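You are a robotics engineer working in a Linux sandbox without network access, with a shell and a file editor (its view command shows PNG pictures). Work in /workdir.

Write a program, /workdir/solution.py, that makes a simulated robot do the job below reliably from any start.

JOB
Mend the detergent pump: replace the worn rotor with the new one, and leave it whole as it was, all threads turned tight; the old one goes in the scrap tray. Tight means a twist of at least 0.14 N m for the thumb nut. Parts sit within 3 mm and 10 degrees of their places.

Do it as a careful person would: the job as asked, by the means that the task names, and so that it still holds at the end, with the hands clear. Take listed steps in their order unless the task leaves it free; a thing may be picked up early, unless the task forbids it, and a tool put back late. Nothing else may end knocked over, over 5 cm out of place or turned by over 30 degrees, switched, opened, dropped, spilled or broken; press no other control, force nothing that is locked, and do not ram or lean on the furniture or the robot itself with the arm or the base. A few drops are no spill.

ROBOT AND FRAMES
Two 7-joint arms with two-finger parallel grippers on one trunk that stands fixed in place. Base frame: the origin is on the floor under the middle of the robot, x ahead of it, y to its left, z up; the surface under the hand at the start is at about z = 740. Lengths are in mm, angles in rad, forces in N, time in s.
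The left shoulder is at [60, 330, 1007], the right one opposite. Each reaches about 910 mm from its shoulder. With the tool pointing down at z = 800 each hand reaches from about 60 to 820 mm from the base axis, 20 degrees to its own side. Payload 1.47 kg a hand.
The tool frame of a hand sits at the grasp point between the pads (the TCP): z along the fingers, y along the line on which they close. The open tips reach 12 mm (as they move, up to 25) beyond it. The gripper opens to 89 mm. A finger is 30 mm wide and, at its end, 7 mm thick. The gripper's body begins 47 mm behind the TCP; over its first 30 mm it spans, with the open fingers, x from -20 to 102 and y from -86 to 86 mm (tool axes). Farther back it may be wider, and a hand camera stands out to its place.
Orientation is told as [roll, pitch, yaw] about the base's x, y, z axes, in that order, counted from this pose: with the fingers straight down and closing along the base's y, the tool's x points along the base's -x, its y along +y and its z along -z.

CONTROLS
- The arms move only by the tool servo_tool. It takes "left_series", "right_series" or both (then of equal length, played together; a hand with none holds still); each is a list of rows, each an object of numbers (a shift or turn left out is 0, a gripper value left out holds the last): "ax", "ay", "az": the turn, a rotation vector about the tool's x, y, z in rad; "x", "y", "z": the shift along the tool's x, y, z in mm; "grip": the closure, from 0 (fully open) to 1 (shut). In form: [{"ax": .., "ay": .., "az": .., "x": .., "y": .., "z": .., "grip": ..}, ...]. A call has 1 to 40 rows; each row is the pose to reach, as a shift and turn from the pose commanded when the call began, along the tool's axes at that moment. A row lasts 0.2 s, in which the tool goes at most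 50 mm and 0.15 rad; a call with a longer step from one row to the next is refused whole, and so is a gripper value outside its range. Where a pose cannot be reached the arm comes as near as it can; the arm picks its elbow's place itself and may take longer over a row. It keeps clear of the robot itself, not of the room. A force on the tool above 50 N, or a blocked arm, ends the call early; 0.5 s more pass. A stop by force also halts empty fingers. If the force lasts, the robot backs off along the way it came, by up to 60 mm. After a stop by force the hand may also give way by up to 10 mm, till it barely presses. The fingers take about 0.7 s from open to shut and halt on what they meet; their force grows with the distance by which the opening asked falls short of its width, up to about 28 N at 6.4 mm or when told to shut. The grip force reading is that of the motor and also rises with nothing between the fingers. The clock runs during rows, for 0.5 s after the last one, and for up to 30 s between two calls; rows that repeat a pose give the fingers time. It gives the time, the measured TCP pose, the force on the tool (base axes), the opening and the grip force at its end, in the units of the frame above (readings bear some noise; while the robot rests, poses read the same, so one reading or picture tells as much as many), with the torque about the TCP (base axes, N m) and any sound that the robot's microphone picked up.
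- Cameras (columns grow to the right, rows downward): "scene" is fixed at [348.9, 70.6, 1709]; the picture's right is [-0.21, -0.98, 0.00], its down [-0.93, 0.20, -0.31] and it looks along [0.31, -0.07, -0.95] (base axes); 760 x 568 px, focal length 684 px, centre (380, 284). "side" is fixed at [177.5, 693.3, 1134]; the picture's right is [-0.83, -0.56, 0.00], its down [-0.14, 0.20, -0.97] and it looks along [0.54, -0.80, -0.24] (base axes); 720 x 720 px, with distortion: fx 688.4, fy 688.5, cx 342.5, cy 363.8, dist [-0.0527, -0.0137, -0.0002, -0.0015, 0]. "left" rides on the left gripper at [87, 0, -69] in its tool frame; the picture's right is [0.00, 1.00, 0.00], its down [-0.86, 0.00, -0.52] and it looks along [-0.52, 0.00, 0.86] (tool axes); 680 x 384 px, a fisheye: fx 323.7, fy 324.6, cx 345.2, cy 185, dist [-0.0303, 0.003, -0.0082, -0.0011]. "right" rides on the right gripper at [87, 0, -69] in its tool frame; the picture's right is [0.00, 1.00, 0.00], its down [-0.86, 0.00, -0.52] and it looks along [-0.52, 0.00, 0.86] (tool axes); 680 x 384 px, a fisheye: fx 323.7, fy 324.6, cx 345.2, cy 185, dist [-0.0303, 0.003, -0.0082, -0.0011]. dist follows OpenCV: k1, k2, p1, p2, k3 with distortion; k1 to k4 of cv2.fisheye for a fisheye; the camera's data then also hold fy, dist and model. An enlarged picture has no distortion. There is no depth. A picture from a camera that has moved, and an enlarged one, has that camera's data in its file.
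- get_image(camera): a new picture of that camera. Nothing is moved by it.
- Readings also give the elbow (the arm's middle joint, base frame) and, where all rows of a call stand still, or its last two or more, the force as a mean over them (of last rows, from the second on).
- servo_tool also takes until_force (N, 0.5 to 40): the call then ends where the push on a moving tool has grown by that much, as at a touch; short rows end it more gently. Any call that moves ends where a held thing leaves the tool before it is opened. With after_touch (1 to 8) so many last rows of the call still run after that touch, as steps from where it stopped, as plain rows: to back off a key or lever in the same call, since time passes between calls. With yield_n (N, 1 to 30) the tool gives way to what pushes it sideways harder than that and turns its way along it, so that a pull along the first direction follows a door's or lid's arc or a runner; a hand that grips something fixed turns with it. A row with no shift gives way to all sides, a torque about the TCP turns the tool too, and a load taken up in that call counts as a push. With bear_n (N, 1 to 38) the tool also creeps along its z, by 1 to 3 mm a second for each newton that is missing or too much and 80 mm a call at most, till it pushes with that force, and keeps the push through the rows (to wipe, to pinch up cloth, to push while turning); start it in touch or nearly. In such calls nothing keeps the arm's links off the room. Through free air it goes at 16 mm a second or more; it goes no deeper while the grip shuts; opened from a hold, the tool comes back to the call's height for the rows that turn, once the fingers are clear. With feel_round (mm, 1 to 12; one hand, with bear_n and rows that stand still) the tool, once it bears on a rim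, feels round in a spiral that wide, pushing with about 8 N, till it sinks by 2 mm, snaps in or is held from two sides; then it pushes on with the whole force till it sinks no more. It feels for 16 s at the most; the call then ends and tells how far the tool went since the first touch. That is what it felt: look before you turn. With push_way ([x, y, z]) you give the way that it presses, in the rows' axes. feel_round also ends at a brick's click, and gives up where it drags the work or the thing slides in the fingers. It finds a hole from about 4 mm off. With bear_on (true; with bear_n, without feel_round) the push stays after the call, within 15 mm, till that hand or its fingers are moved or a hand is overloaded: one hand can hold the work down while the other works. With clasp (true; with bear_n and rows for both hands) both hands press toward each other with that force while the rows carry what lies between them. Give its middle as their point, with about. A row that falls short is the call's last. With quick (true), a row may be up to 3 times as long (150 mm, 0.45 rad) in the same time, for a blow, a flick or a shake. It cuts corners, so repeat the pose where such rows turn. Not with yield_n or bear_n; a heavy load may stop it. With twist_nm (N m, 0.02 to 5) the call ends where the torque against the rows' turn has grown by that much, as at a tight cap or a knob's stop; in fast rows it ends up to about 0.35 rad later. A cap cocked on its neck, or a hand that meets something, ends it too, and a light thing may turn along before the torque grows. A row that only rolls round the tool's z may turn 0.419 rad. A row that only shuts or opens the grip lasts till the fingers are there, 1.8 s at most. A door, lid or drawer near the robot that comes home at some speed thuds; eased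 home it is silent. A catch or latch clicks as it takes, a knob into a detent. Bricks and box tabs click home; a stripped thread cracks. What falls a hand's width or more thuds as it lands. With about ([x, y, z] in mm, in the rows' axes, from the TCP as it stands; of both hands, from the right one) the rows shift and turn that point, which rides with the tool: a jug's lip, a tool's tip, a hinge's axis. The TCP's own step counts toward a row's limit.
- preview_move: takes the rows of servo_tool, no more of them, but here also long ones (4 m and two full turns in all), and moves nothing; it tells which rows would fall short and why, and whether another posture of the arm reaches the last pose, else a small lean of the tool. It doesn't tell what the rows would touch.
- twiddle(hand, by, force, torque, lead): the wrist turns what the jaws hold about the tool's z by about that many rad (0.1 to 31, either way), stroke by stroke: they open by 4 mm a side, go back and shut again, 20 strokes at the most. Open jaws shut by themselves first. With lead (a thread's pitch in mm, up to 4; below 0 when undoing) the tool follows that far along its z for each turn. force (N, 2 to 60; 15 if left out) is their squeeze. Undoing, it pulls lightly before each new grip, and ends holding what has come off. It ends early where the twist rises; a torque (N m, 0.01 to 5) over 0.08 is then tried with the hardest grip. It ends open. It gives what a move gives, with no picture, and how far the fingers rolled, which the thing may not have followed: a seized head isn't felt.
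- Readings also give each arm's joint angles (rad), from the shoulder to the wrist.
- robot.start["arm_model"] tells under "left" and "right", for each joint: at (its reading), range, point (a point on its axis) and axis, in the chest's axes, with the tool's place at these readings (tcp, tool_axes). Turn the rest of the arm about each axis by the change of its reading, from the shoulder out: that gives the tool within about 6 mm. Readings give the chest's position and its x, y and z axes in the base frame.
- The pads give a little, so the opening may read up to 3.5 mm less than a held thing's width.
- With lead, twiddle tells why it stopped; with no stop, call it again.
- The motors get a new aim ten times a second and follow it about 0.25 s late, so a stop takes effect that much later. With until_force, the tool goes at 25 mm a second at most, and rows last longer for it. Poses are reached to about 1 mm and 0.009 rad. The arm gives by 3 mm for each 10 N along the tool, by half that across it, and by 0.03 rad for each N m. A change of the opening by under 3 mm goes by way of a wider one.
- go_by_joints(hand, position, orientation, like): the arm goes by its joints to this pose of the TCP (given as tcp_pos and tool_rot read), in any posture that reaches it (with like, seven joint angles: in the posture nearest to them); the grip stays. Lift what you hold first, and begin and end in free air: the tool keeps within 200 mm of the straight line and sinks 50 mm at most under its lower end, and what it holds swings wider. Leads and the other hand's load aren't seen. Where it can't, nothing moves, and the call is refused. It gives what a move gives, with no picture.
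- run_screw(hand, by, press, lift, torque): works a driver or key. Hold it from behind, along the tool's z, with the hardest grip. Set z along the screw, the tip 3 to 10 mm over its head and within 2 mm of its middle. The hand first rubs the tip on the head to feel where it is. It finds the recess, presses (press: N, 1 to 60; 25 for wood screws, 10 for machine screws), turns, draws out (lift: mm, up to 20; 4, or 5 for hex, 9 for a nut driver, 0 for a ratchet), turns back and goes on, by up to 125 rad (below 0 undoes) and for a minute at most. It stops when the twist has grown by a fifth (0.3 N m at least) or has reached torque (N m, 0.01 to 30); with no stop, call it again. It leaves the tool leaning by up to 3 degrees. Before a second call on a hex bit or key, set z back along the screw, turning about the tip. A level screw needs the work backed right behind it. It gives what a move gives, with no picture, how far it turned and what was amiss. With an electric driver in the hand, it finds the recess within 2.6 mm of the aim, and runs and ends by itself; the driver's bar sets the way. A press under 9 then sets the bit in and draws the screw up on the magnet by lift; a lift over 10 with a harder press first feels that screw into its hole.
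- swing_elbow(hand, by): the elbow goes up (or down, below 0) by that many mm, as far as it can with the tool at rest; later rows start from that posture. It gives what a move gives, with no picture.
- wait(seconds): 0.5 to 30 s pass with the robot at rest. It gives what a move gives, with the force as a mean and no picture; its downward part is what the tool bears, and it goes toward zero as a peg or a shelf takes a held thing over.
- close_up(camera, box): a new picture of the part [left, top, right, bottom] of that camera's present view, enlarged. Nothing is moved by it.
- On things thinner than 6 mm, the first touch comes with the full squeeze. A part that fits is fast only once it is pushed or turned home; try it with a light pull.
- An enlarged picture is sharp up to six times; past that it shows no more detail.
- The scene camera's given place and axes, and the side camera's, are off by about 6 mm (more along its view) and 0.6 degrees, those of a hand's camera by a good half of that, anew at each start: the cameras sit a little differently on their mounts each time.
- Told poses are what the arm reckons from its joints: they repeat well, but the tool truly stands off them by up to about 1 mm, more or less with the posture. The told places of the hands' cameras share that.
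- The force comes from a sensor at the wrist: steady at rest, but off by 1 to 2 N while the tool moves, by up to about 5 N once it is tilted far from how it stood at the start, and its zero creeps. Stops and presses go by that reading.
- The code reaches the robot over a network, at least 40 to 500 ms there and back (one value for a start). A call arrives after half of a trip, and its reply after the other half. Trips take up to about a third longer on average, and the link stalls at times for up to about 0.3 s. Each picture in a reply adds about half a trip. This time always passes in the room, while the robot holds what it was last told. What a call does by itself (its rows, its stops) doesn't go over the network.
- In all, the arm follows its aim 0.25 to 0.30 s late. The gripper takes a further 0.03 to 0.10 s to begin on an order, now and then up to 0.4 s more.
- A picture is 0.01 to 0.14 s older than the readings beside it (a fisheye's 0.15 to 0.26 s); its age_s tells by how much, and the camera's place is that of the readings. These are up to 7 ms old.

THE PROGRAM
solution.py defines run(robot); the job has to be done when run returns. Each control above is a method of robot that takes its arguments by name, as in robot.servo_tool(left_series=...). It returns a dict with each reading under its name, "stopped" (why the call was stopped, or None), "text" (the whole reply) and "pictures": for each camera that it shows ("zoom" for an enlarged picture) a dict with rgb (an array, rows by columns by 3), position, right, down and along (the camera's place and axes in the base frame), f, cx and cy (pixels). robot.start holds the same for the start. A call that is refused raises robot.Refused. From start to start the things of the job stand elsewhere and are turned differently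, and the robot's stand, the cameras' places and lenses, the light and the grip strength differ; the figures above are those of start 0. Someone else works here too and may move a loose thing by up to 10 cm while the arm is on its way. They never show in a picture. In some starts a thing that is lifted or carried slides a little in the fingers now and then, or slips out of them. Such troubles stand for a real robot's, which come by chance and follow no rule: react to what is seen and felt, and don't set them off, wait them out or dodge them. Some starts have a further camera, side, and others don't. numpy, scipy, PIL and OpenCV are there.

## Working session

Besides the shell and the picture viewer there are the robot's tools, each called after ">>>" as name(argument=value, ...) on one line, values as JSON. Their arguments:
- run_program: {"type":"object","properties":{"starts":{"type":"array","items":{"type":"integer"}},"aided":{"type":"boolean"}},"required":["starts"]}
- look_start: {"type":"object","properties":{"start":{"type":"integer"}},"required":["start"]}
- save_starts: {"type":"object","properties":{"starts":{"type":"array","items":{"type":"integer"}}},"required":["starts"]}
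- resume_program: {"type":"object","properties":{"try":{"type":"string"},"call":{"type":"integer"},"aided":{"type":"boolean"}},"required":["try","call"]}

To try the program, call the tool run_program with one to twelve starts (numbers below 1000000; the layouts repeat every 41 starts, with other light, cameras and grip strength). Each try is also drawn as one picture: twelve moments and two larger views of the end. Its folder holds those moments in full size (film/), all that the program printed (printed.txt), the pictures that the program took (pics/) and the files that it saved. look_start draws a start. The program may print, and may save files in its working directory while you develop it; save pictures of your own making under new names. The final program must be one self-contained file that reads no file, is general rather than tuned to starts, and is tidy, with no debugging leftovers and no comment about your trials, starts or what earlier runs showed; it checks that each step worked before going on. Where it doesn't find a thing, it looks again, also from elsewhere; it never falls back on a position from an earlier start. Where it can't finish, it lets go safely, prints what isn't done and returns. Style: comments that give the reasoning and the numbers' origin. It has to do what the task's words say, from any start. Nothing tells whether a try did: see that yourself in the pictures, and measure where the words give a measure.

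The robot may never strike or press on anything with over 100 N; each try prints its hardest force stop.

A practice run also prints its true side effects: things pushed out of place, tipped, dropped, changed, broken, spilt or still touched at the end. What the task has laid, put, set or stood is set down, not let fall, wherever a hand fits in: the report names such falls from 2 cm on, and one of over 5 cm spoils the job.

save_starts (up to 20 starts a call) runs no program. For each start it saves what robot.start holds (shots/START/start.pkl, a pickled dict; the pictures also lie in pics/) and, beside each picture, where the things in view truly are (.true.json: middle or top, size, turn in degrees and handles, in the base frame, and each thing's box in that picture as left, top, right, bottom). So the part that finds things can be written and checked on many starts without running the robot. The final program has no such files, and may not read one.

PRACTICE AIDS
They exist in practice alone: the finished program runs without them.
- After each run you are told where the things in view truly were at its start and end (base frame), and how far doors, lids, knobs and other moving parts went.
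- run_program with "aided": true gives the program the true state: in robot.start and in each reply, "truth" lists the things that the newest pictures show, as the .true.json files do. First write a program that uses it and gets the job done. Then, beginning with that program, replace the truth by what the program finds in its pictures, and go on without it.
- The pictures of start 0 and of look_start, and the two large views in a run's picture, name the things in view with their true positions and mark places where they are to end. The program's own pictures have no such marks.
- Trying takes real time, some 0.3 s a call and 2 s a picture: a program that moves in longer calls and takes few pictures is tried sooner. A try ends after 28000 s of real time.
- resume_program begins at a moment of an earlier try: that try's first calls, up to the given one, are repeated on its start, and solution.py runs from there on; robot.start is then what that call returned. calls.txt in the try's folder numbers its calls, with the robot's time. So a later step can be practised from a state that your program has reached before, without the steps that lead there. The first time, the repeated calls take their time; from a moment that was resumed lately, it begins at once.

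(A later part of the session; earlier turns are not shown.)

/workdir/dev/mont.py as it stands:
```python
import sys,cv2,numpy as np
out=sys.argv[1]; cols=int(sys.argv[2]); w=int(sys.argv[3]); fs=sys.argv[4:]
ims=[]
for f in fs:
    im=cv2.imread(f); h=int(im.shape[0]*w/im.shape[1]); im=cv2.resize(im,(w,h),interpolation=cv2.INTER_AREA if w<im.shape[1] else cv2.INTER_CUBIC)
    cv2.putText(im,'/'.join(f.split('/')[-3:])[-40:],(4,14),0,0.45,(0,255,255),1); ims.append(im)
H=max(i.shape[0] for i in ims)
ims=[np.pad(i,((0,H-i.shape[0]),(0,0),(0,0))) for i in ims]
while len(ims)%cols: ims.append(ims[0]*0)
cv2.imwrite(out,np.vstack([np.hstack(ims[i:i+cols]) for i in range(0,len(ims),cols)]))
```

View /workdir/out/a.png

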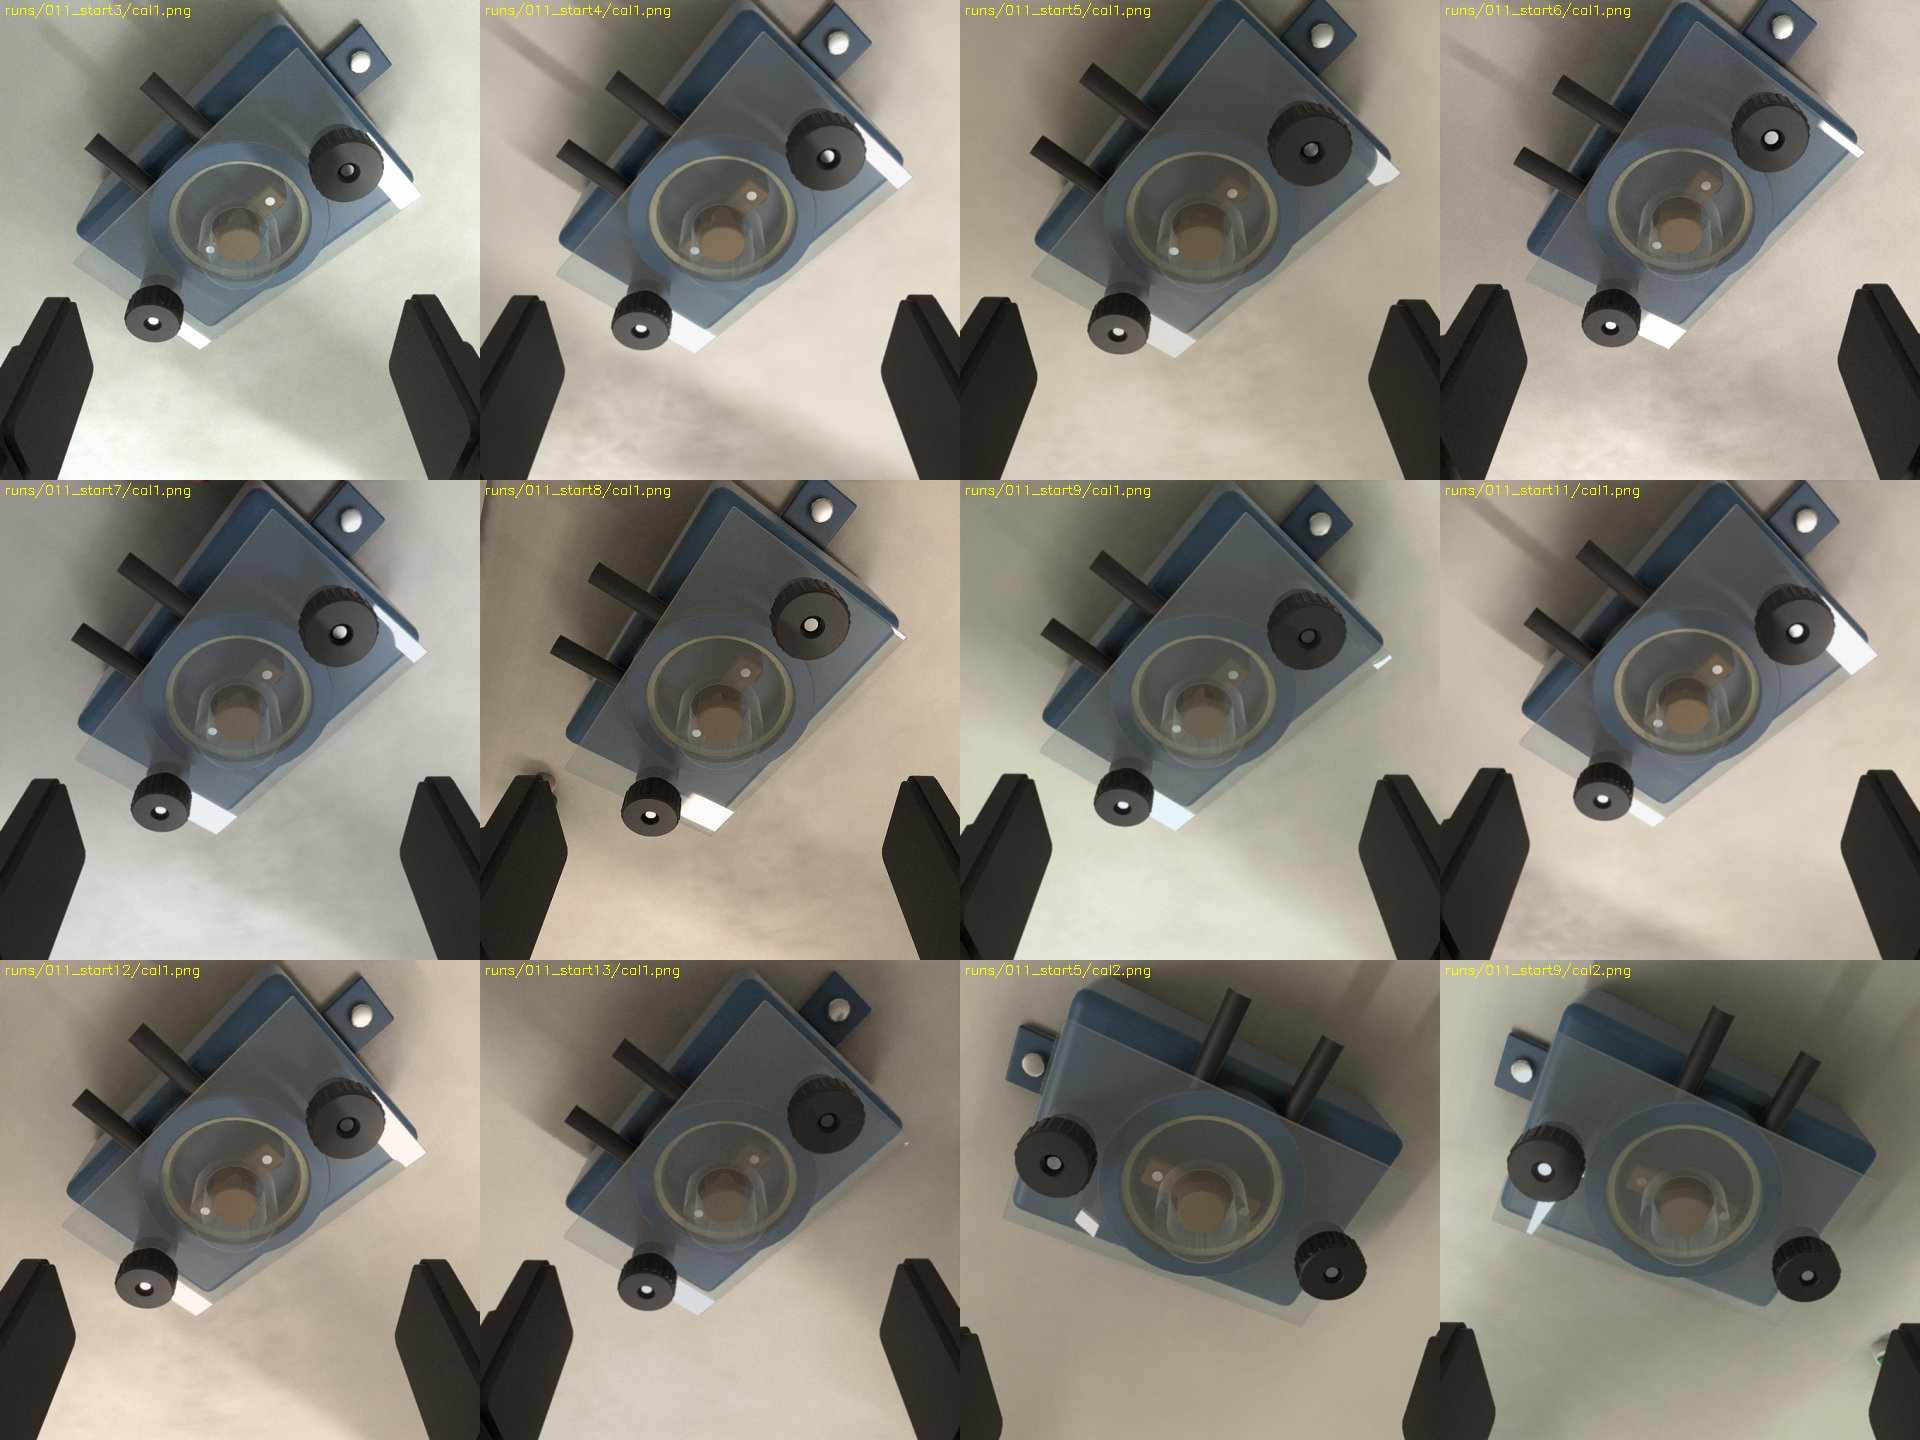

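View /workdir/out/b.png

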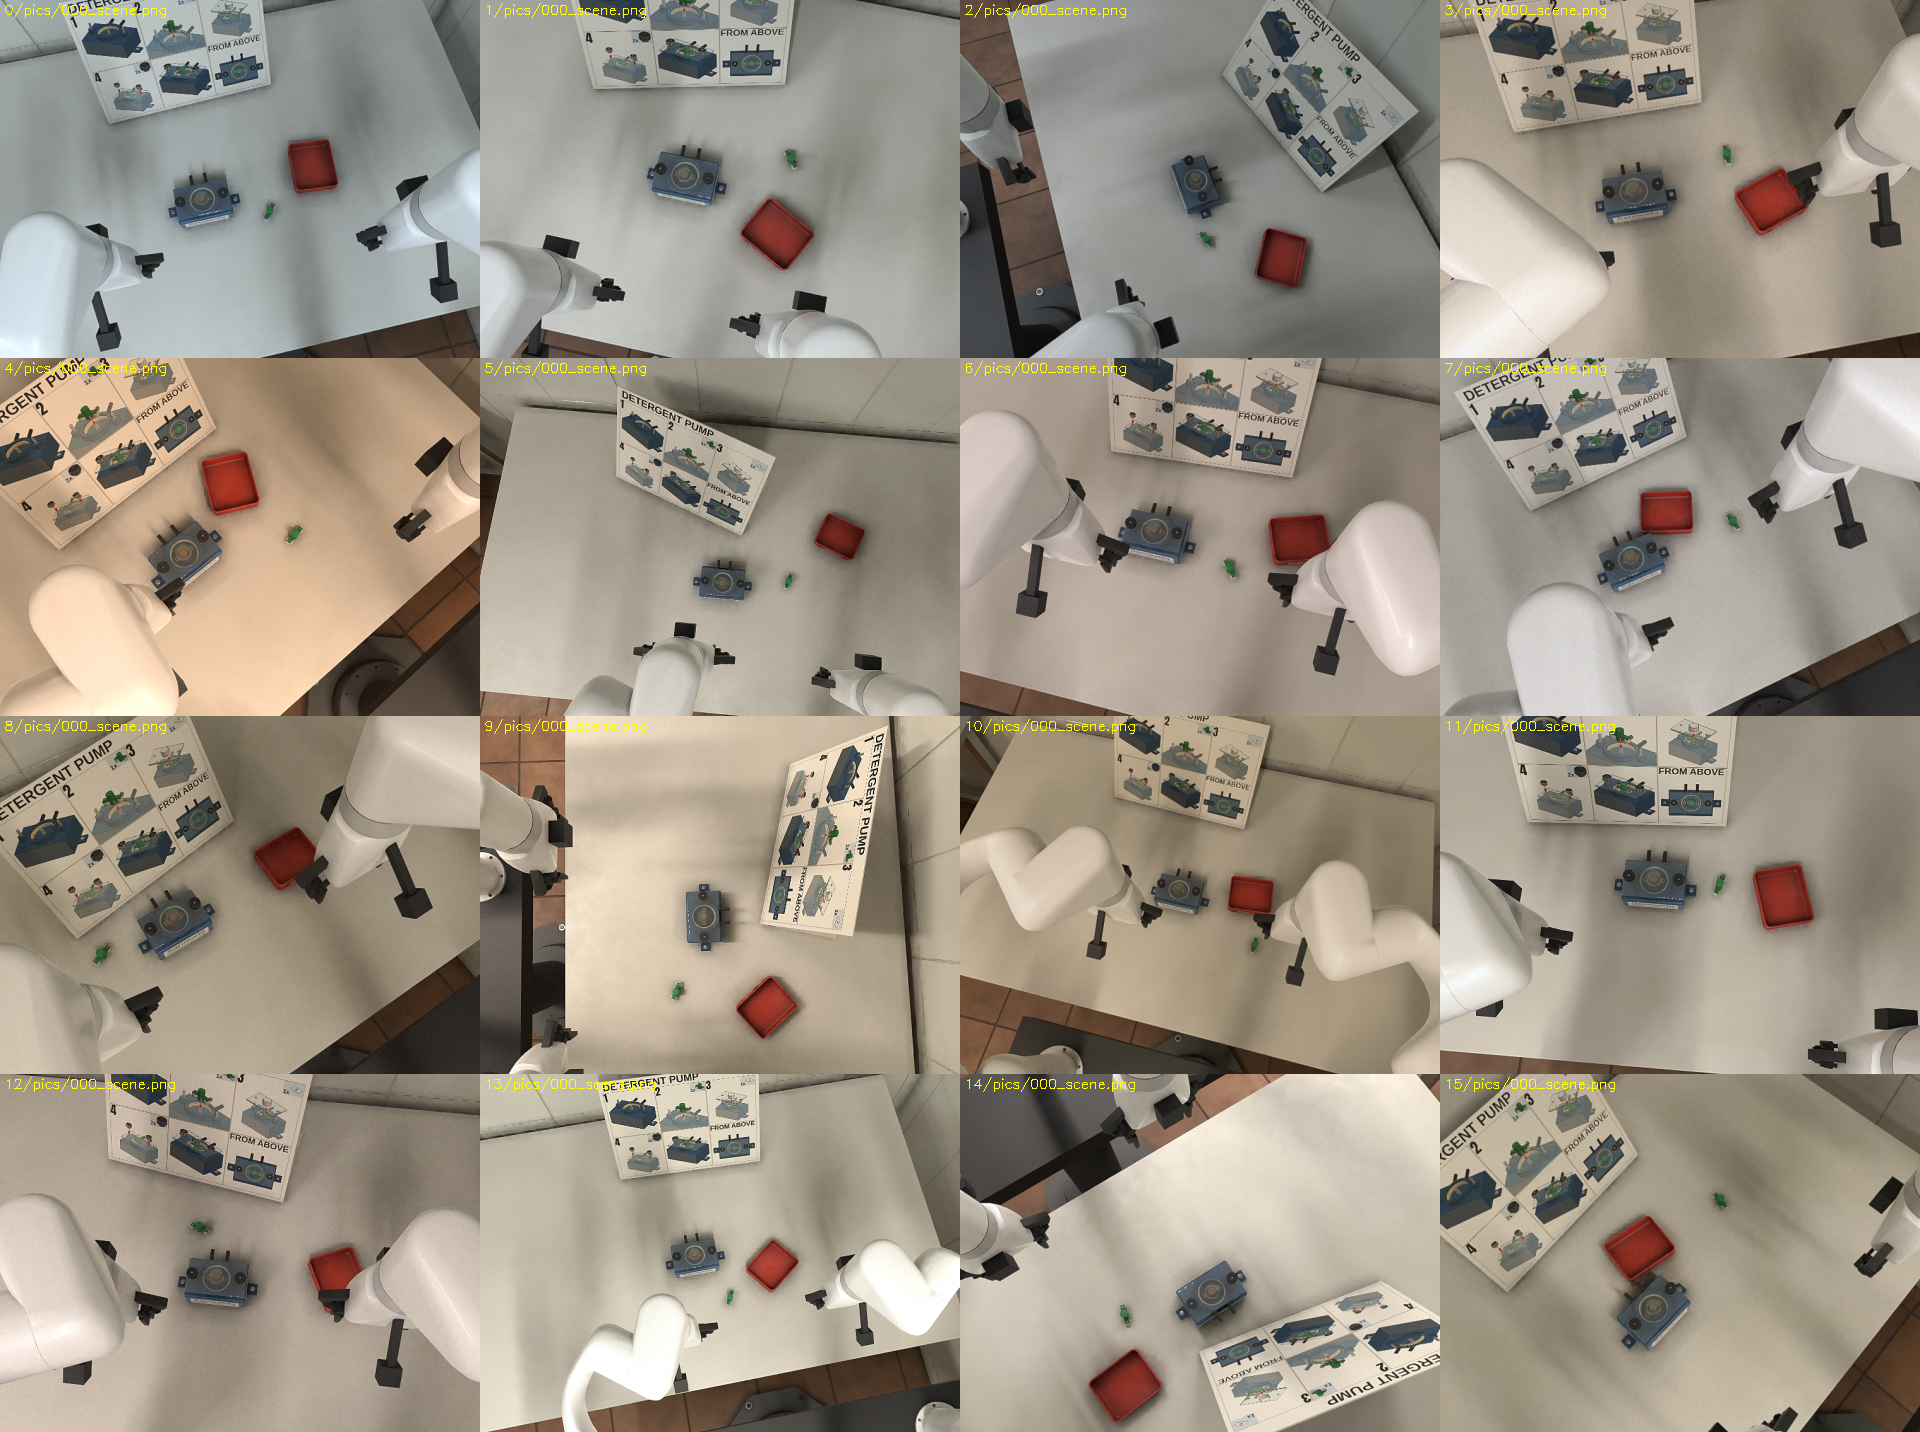

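```bash
cd /workdir && python dev/mont.py out/a.png 3 660 runs/011_start{3,8}/near0.png runs/011_start5/hover0.png runs/005_start0/open{1,2,3}.png; python - <<'E'
import pickle,numpy as np
p=pickle.load(open('runs/011_start3/near0.pkl','rb'))
for k,v in p.items():
    if k!='rgb': print(k,v)
p=pickle.load(open('runs/011_start3/wide.pkl','rb'))
for k,v in p.items():
    if k not in('rgb','truth'): print(k,v)
E
```

```text
position [775.3  58.1 869.9]
right [ 0.0381 -0.9993  0.0024]
down [-0.8542 -0.0313  0.519 ]
along [-0.5185 -0.0217 -0.8548]
f 877.8
cx 343.8
cy 241.8
age_s 0.229
tcp [688.2  53.9 801.4]
R [[ 0.9992534   0.03858699 -0.00192134]
 [ 0.038583   -0.99925324 -0.00207568]
 [-0.002       0.00199999 -0.999996  ]]
w 44.9
truth [{'name': 'new rotor', 'centre': [688.0, 54.0, 753.0], 'size': [47.0, 16.0, 25.0], 'yaw': 2.0, 'tilt': 0, 'foot_top_z': [740.0, 765.0]}, {'name': 'pump cover', 'centre': [620.0, 260.0, 809.0], 'size': [120.0, 72.0, 22.0], 'yaw': -90.0, 'tilt': 0, 'foot_top_z': [798.0, 820.0]}, {'name': 'thumb nut', 'centre': [620.0, 308.0, 810.0], 'size': [22.0, 22.0, 16.0], 'yaw': -90.0, 'tilt': 0, 'foot_top_z': [802.0, 818.0]}, {'name': 'thumb nut', 'centre': [620.0, 212.0, 810.0], 'size': [22.0, 22.0, 16.0], 'yaw': -90.0, 'tilt': 0, 'foot_top_z': [802.0, 818.0]}, {'name': 'worn rotor', 'centre': [620.0, 260.0, 799.0], 'size': [47.0, 16.0, 25.0], 'yaw': -90.0, 'tilt': 0, 'foot_top_z': [786.0, 811.0]}, {'name': 'scrap tray', 'top': [565.0, -11.0, 744.0], 'size': [114.0, 94.0], 'yaw': -70.0}, {'name': 'scrap tray', 'centre': [565.0, -11.0, 754.0], 'size': [120.0, 100.0, 28.0], 'yaw': -70.0, 'tilt': 0, 'foot_top_z': [740.0, 768.0]}, {'name': 'leaflet', 'centre': [922.0, 293.0, 873.0], 'size': [420.0, 193.0, 265.0], 'yaw': -89.0, 'tilt': 0, 'foot_top_z': [740.0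, 1005.0]}]
position [ 504.4  194.6 1028.5]
right [-0.7671  0.6416 -0.0009]
down [0.55   0.6584 0.5138]
along [ 0.3303  0.3936 -0.8579]
f 323.7
cx 345.2
cy 185.0
fy 324.6
dist [-0.0303  0.003  -0.0082 -0.0011]
model fisheye
age_s 0.231
tcp [559.6 260.1 960.1]
R [[-6.41761193e-01 -7.66904438e-01 -3.91482284e-04]
 [-7.66898671e-01  6.41758196e-01 -3.58422562e-03]
 [ 2.99999550e-03 -1.99998967e-03 -9.99993500e-01]]
```

View /workdir/out/a.png

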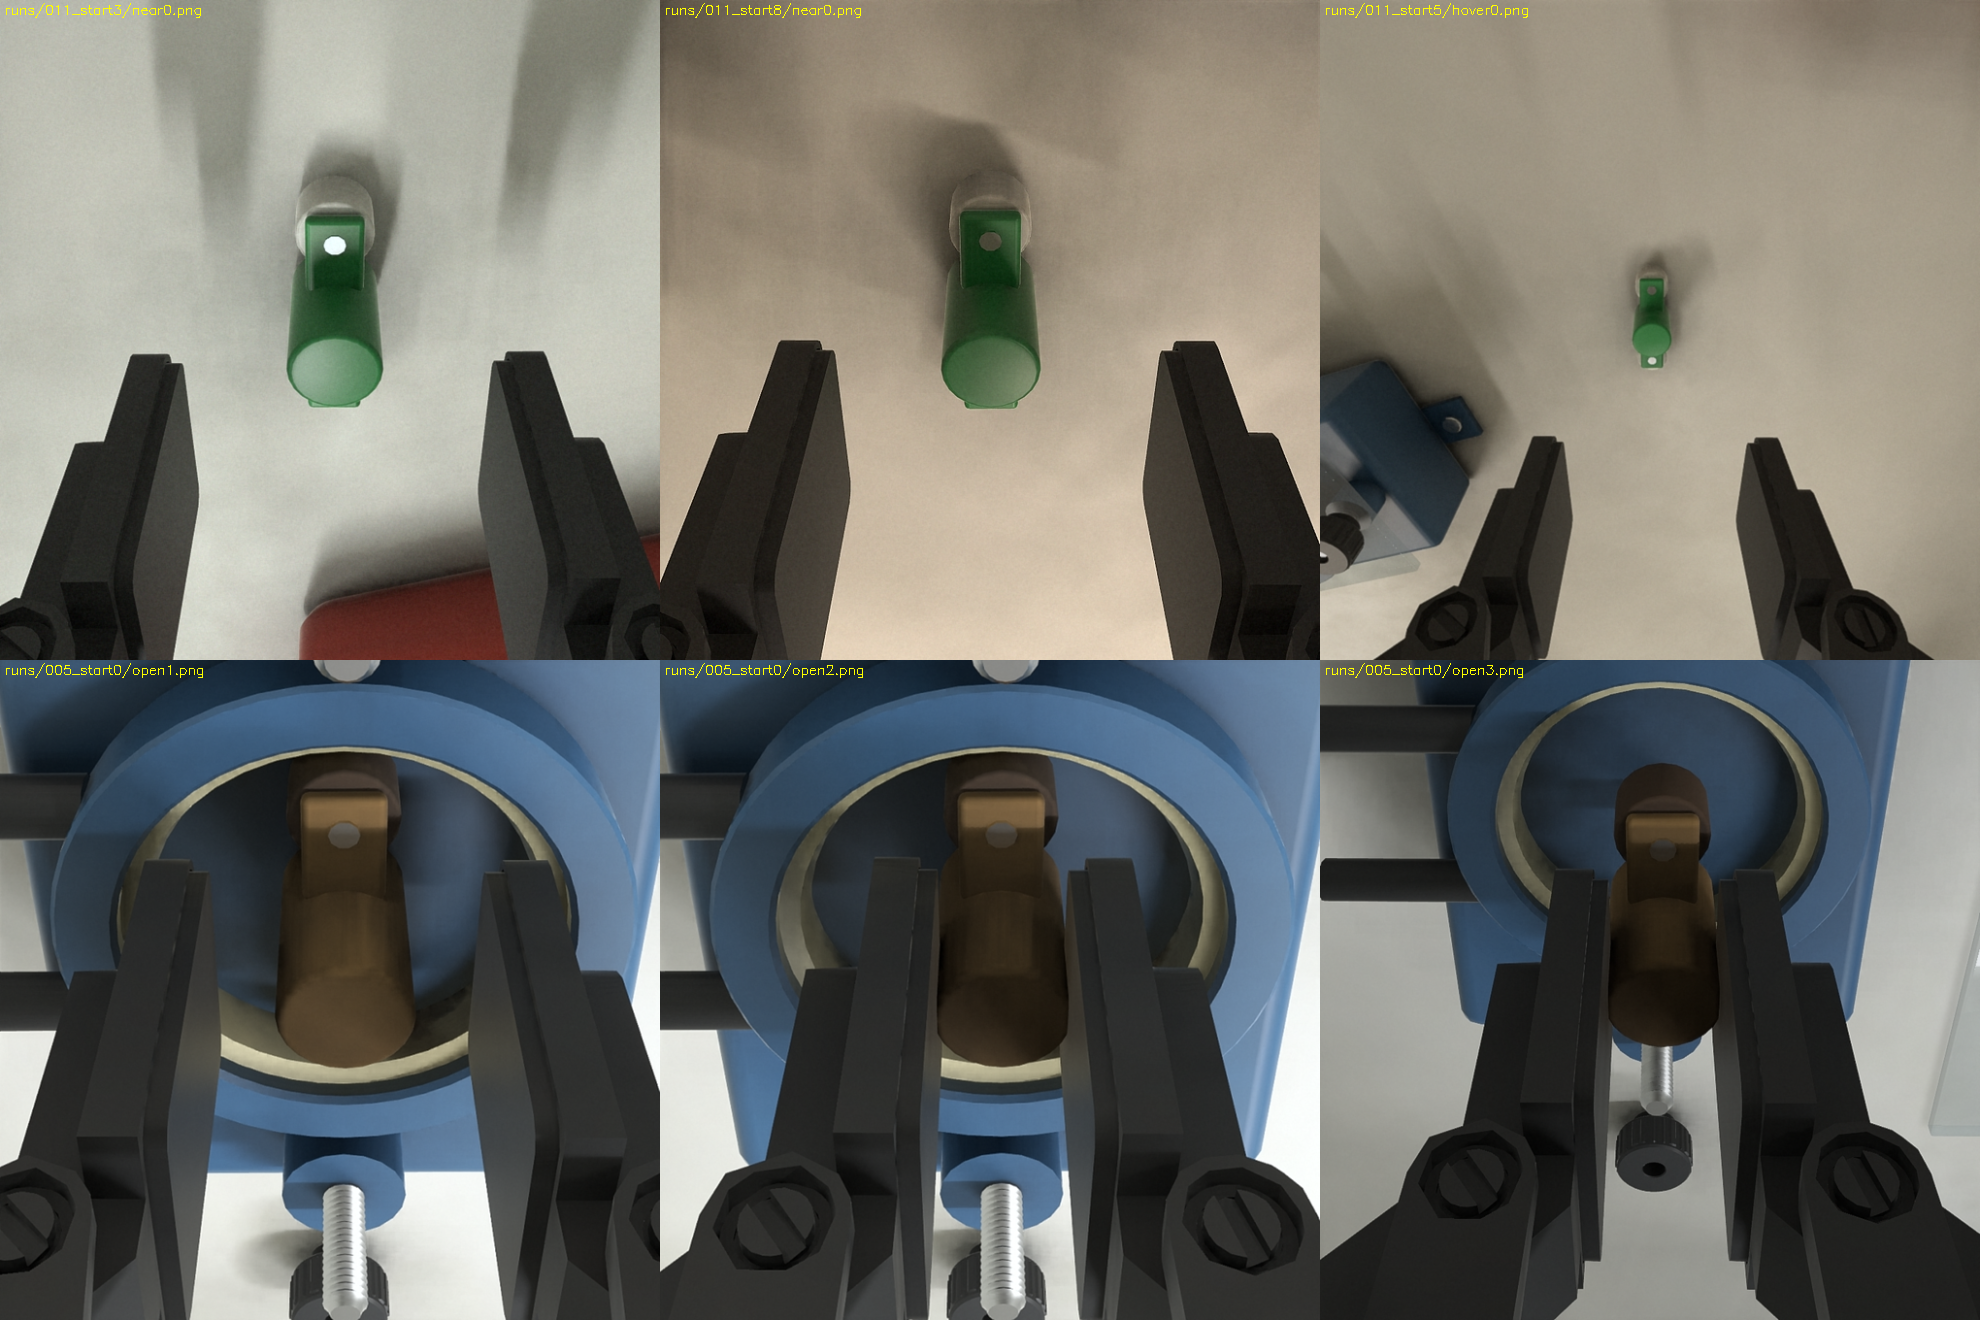

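```bash
mkdir -p /workdir/src && cd /workdir && cat > src/00_head.py <<'E'
"""Mend the detergent pump."""
import cv2
import numpy as np
from scipy import ndimage
from scipy.optimize import least_squares
from scipy.spatial import ConvexHull
from scipy.spatial.transform import Rotation

PI = np.pi
E
cat > src/10_geometry.py <<'E'


# ---------------------------------------------------------------- poses and pictures

def pose(xyz=(0, 0, 0), yaw=0.0, lean=(0, 0)):
    """A 4 x 4 pose: turned by yaw about z, then leant by a level rotation vector."""
    result = np.eye(4)
    result[:3, :3] = (Rotation.from_rotvec([*lean, 0]) * Rotation.from_rotvec([0, 0, yaw])).as_matrix()
    result[:3, 3] = xyz
    return result


def nudge(six):
    """The pose of a shift and a rotation vector."""
    result = pose(six[:3])
    result[:3, :3] = Rotation.from_rotvec(six[3:6]).as_matrix()
    return result


def inverse(frame):
    return np.linalg.inv(frame)


def carry(frame, points):
    return np.asarray(points, float) @ frame[:3, :3].T + frame[:3, 3]


def wrap(angle, period=2 * PI):
    return (angle + period / 2) % period - period / 2


def yaw_of(frame):
    return np.arctan2(frame[1, 0], frame[0, 0])


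def tilt_of(frame):
    return np.arccos(np.clip(frame[2, 2], -1, 1))


def gap(a, b):
    """The level distance between two points."""
    return float(np.hypot(a[0] - b[0], a[1] - b[1]))


def unit(vectors):
    return vectors / np.maximum(np.linalg.norm(vectors, axis=-1, keepdims=True), 1e-9)


def sample(image, pixels):
    """Bilinear values at an array of pixel places; NaN outside the picture."""
    at = (pixels - 0.5).astype(np.float32).reshape(len(pixels), -1, 2)
    values = cv2.remap(image, at, None, cv2.INTER_LINEAR, borderValue=(np.nan,) * 3)
    return values.reshape(pixels.shape[:-1] + image.shape[2:])


class View:
    """A picture with its camera: the told pose, put right by the mount's error if that is known."""

    def __init__(self, picture, mount=np.eye(4)):
        self.lens = picture
        self.told = pose(picture["position"])
        axes = np.array([picture["right"], picture["down"], picture["along"]], float).T
        self.told[:3, :3] = Rotation.from_matrix(axes).as_matrix()
        self.camera = self.told @ mount
        # In logarithms a colour step is the same in light and shade and under any colour cast.
        # The 12 grey levels keep the grain of black things from growing into edges.
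        rgb = cv2.GaussianBlur(picture["rgb"].astype(np.float32), (0, 0), 0.8)
        self.log = np.log(rgb + 12)

    def pixels(self, points, camera=None):
        lens = self.lens
        seen = carry(inverse(self.camera if camera is None else camera), points)
        across, depth = seen[..., :2], seen[..., 2:]
        if lens.get("model") == "fisheye":
            radius = np.maximum(np.linalg.norm(across, axis=-1, keepdims=True), 1e-9)
            angle = np.arctan2(radius, depth)
            bent = angle * np.polyval([*lens["dist"][::-1], 1], angle ** 2)
            flat = across / radius * np.where(angle < 1.3, bent, 100)
        else:
            flat = across / np.maximum(depth, 1e-3)
        return flat * [lens["f"], lens.get("fy", lens["f"])] + [lens["cx"], lens["cy"]]

    def scale(self, point):
        """Pixels to the millimetre at that point."""
        return self.lens["f"] / np.linalg.norm(point - self.camera[:3, 3])
E
cat > src/30_fit.py <<'E'


# ---------------------------------------------------------------- fitting shapes to pictures

def outline(shape, eye, hiders=(), spacing=1.0):
    """The edges of a shape seen from eye, all in the shape's own frame.

    Gives points on the edges, points a little farther along them (the solid lies to the left),
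    and each point's tint. hiders are further (solid, pose) pairs that may stand in the way.
    """
    found = []
    for solid in shape:
        if solid.tint is None:
            continue
        rays = solid.corners - eye
        ahead = unit(rays.mean(0))
        side = unit(np.cross(ahead, [0.3, 0.9, 0.1]))
        flat = rays @ np.array([side, np.cross(ahead, side)]).T / (rays @ ahead)[:, None]
        rim = solid.corners[ConvexHull(flat).vertices]
        rim = np.vstack([rim, rim[:1]])
        run = np.r_[0, np.cumsum(np.linalg.norm(np.diff(rim, axis=0), axis=1))]
        marks = np.arange(0.3, run[-1] - 0.3, min(spacing * solid.coarse, run[-1] / 12))
        here, on = (np.stack([np.interp(marks + step, run, rim[:, i]) for i in range(3)], 1) for step in (0, 0.2))
        keep = np.ones(len(here), bool)
        for other in shape:
            if other is solid:
                continue
            if other.tint is solid.tint and solid.window:
                keep &= other.blocks(eye, here, np.inf) | (not other.window)
            elif not other.window:
                # Against its own colour an edge doesn't show, be the other solid before or behind it.
                keep &= ~other.blocks(eye, here, np.inf if other.tint is solid.tint else 0.999)
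        for other, where in hiders:
            back = inverse(where)
            keep &= ~other.blocks(carry(back, eye), carry(back, here), np.inf)
        found.append((here[keep], on[keep], np.tile(solid.tint, (keep.sum(), 1))))
    return [np.vstack(part) for part in zip(*found)]


class Edges:
    """A shape's expected edges in one view."""

    def __init__(self, view, shape, where, hiders=(), spacing=1.0):
        back = inverse(where)
        hiders = [(solid, back @ place) for solid, place in hiders]
        self.view = view
        points, onward, tints = outline(shape, carry(back, view.camera[:3, 3]), hiders, spacing)
        pixels = view.pixels(carry(where, points))
        inside = ((pixels > 3) & (pixels < np.array(view.log.shape[1::-1]) - 3)).all(1)
        along = unit(view.pixels(carry(where, onward)) - pixels)[inside]
        self.points, self.tints, self.pixels = points[inside], tints[inside], pixels[inside]
        self.outward = np.stack([along[:, 1], -along[:, 0]], 1)
        self.scale = view.scale(where[:3, 3])

    def contrast(self, pixels, half):
        """How much more of its tint lies just inside each point than just outside; 1 is a full edge."""
        step = (half * self.outward).reshape(len(pixels), *[1] * (pixels.ndim - 2), 2)
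        change = sample(self.view.log, pixels - step) - sample(self.view.log, pixels + step)
        return np.nan_to_num(np.einsum("n...c,nc->n...", change, self.tints))

    def match(self, reach):
        """Seeks each point's edge within reach (mm) along its normal; keeps the clear ones."""
        steps = np.arange(-np.ceil(reach * self.scale) - 2, np.ceil(reach * self.scale) + 2.1, 0.5)
        line = self.pixels[:, None] + steps[:, None] * self.outward[:, None]
        contrast = self.contrast(line, 1.5)
        peak = np.zeros_like(contrast, bool)
        peak[:, 1:-1] = (contrast[:, 1:-1] >= contrast[:, :-2]) & (contrast[:, 1:-1] > contrast[:, 2:])
        nearness = np.exp(-(steps / steps[-1]) ** 2)
        best = np.argmax(np.where(peak, np.minimum(contrast, 1 + 0.2 * contrast) * nearness, 0), 1)
        rows = np.arange(len(best))
        self.clear = peak[rows, best] & (contrast[rows, best] > 0.25)
        best = np.clip(best, 1, len(steps) - 2)
        before, top, after = (contrast[rows, best + i] for i in (-1, 0, 1))
        offset = steps[best] + 0.25 * (after - before) / np.maximum(2 * top - before - after, 1e-6)
        self.found = self.pixels + offset[:, None] * self.outward
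        self.weight = np.sqrt(np.clip(top, 0, 1)) * self.clear

    def misfit(self, where, camera=None):
        """How far (mm) outside the shape's edges the found ones lie."""
        pixels = self.view.pixels(carry(where, self.points), camera)
        return np.where(self.clear, ((self.found - pixels) * self.outward).sum(1) / self.scale, 0)


def search(view, shape, poses, span, step, hiders=()):
    """Slides each of the poses over a level square of that half-width; the best pose and its score."""
    marks = np.arange(-span, span + step / 2, step)
    shifts = np.stack(np.meshgrid(marks, marks, [0]), -1).reshape(-1, 3)
    best, best_score = poses[0], 0.0
    for where in poses:
        edges = Edges(view, shape, where, hiders, spacing=2.0)
        if len(edges.points) < 10:
            continue
        pixels = view.pixels(carry(where, edges.points)[:, None] + shifts)
        scores = np.clip(edges.contrast(pixels, max(1.5, 0.7 * step * edges.scale)), -0.5, 1).mean(0)
        if scores.max() > best_score:
            best, best_score = pose(shifts[scores.argmax()]) @ where, scores.max()
    return best, best_score


def fit(views, shape, guess, spread, hiders=None, reach=1.5, mount_spread=None):
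    """Fits a shape to the edges in some views.

    spread tells how far the shape may be from the guess (three shifts and three turns, in its own
    axes). With mount_spread the camera's mount is fitted too. Gives the pose, the share of the
    outline that met an edge, and the mount.
    """
    hiders = hiders or [()] * len(views)
    # The last unknown swells the outline evenly: blur does that, and it must not pass for nearness.
    spread = np.r_[spread, np.zeros(6) if mount_spread is None else mount_spread, 0.1]
    free = spread > 0

    def unpack(unknowns):
        values = np.zeros(13)
        values[free] = unknowns * spread[free]
        mount = nudge(values[6:12])
        cameras = [view.camera if mount_spread is None else view.told @ mount for view in views]
        return guess @ nudge(values[:6]), mount, cameras, values[12]

    def residuals(unknowns):
        where, _, cameras, swell = unpack(unknowns)
        misfit = np.concatenate([(e.misfit(where, c) - swell) * e.weight for e, c in zip(edges, cameras)])
        # Cauchy's loss, so that a point that took a shadow or a glint for its edge pulls little.
        robust = np.sign(misfit) * width * np.sqrt(np.log1p((misfit / width) ** 2))
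        return np.r_[robust / 0.25, unknowns]

    unknowns = np.zeros(free.sum())
    for share in (1, 0.6, 0.35, 0.25):
        where, _, cameras, _ = unpack(unknowns)
        edges = []
        for view, camera, hidden in zip(views, cameras, hiders):
            view.camera = camera
            edges.append(Edges(view, shape, where, hidden))
        if min(len(e.points) for e in edges) < 10:
            return guess, 0.0, np.eye(4)
        for e in edges:
            e.match(max(reach * share, 0.4))
        width = max(0.4 * reach * share, 0.12, 0.5 / edges[0].scale)
        unknowns = least_squares(residuals, unknowns, method="lm", max_nfev=12 * (len(unknowns) + 1)).x
    where, mount, cameras, swell = unpack(unknowns)
    met = [e.clear & (abs(e.misfit(where, c) - swell) < max(0.3, 1 / e.scale)) for e, c in zip(edges, cameras)]
    return where, float(np.concatenate(met).mean()), mount
E
cat > src/20_shapes.py <<'E'


# ---------------------------------------------------------------- shapes

# A tint weighs the logarithms of red, green and blue, so that a thing's usual edge counts about 1.
DARK = np.array([-1.0, -1.0, -1.0]) / 3 / 0.3
GREEN = np.array([-0.6, 1.0, -0.4]) / 0.25
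WARM = np.array([1.0, 0.0, -1.0]) / 0.2
BLUE = np.array([-1.0, 0.0, 1.0]) / 0.2


class Solid:
    """A convex body. Without a tint it only hides; windows show only where they all overlap."""

    def __init__(self, corners, tint=None, window=False, coarse=1):
        self.corners, self.tint, self.window, self.coarse = np.array(corners, float), tint, window, coarse
        self.planes = np.unique(ConvexHull(self.corners).equations.round(5), axis=0)

    def blocks(self, eye, points, reach):
        """Whether the rays from eye to the points meet it, within reach times their length."""
        normals, offsets = self.planes[:, :3], self.planes[:, 3]
        rate = (points - eye) @ normals.T
        rate[abs(rate) < 1e-9] = 1e-9
        crossing = -(normals @ eye + offsets) / rate
        enters = np.where(rate < 0, crossing, 0).max(1)
        leaves = np.where(rate > 0, crossing, np.inf).min(1)
        return (enters < leaves) & (enters < reach)


def lathe(profile, x=0.0, y=0.0, sides=32):
    """The corners of a round body with these (radius, height) pairs."""
    turn = np.arange(sides) * 2 * PI / sides
    return np.vstack([np.c_[x + r * np.cos(turn), y + r * np.sin(turn), np.full(sides, z)] for r, z in profile])


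def drum(radius, bottom, top, x=0.0, y=0.0, bevel=0.0):
    if not bevel:
        return lathe([(radius, bottom), (radius, top)], x, y)
    return lathe([(radius - bevel, bottom), (radius, bottom + bevel), (radius, top - bevel), (radius - bevel, top)], x, y)


def disc(radius, height, x=0.0, y=0.0):
    return drum(radius, height, height + 0.02, x, y)


def block(xs, ys, zs, round_by=0.0):
    """The corners of a box, its edges rounded by that radius."""
    signs = np.stack(np.meshgrid(*[[-1, 1]] * 3), -1).reshape(-1, 1, 3)
    limits = np.array([xs, ys, zs], float)
    ways = unit(np.stack(np.meshgrid(*[[0, 1]] * 3), -1).reshape(-1, 3)[1:].astype(float))
    corners = limits.mean(1) + signs * (np.ptp(limits, axis=1) / 2 - round_by + round_by * ways)
    return np.unique(corners.reshape(-1, 3), axis=0)
E
cat > dev/lib.py <<'E'
import glob,pickle,os,sys
for f in sorted(glob.glob('/workdir/src/*.py')): exec(compile(open(f).read(),f,'exec'))
np.set_printoptions(suppress=True,precision=2,linewidth=150)
def load(f): return pickle.load(open(f,'rb'))
def tr(p,name):
    return [t for t in p['truth'] if t['name']==name and 'centre' in t]
def overlay(view,shape,where,hiders=(),up=1,match=0.5):
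    im=np.ascontiguousarray(view.lens['rgb'][...,::-1]); im=cv2.resize(im,None,fx=up,fy=up,interpolation=cv2.INTER_CUBIC)
    e=Edges(view,shape,where,hiders)
    if not len(e.points): return im
    e.match(match); m=e.misfit(where)
    for p,c,d in zip(e.pixels,e.clear,m):
        cv2.circle(im,tuple(int((v*up-0.5)*16) for v in p),16,(0,255,0) if c and abs(d)<0.15 else (0,255,255) if c else (0,0,255),-1,cv2.LINE_AA,4)
    return im
def grid(ims,cols,out='/workdir/out/a.png',w=None):
    if w: ims=[cv2.resize(i,(w,int(i.shape[0]*w/i.shape[1])),interpolation=cv2.INTER_AREA) for i in ims]
    H=max(i.shape[0] for i in ims); W=max(i.shape[1] for i in ims)
    ims=[np.pad(i,((0,H-i.shape[0]),(0,W-i.shape[1]),(0,0))) for i in ims]
    while len(ims)%cols: ims.append(ims[0]*0)
    cv2.imwrite(out,np.vstack([np.hstack(ims[i:i+cols]) for i in range(0,len(ims),cols)]))
E
cat > dev/t1.py <<'E'
exec(open('/workdir/dev/lib.py').read())
def mk(d):
    S=[Solid(block((-d['bx'],d['bx']),(-d['by'],d['by']),(-5,46),d['br']),BLUE,coarse=2),
       Solid(disc(d['r1'],58),WARM,window=True),Solid(disc(d['r2'],d['z2']),WARM,window=True)]
    for x in(-48,48): S.append(Solid(drum(d['nr'],d['nz'],78,x,0,d['nb']),DARK))
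    return S
D=dict(bx=60,by=40,br=3,r1=27,r2=27,z2=56,nr=11,nz=67,nb=0.6)
S=mk(D); ims=[]
import time
for s in (3,):
    for k in range(4):
        p=load(f'runs/011_start{s}/cal{k}.pkl'); v=View(p); c=tr(p,'pump cover')[0]['centre']
        g=pose([c[0],c[1],740],PI/2); t=time.time()
        g,sc=search(v,S,[g],10,1.0); w,q,_=fit([v],S,g,[3,3,3,.01,.01,.03]); print(w[:3,3],yaw_of(w),sc,q,time.time()-t)
        ims.append(overlay(v,S,w))
grid(ims,2)
E
python dev/t1.py
```

```text
[626.06 263.67 738.85] 1.5662630009112986 0.4495433950735854 0.41074523396880414 0.09914469718933105
[618.91 263.7  736.39] 1.580095183999083 0.4156184967450256 0.4079861111111111 0.25116467475891113
[618.1  260.76 738.81] 1.5654687641826432 0.4713569984840418 0.39469026548672564 0.156937837600708
[622.04 257.12 738.18] 1.5746413156398984 0.4618868439527769 0.41924398625429554 0.14032411575317383
```

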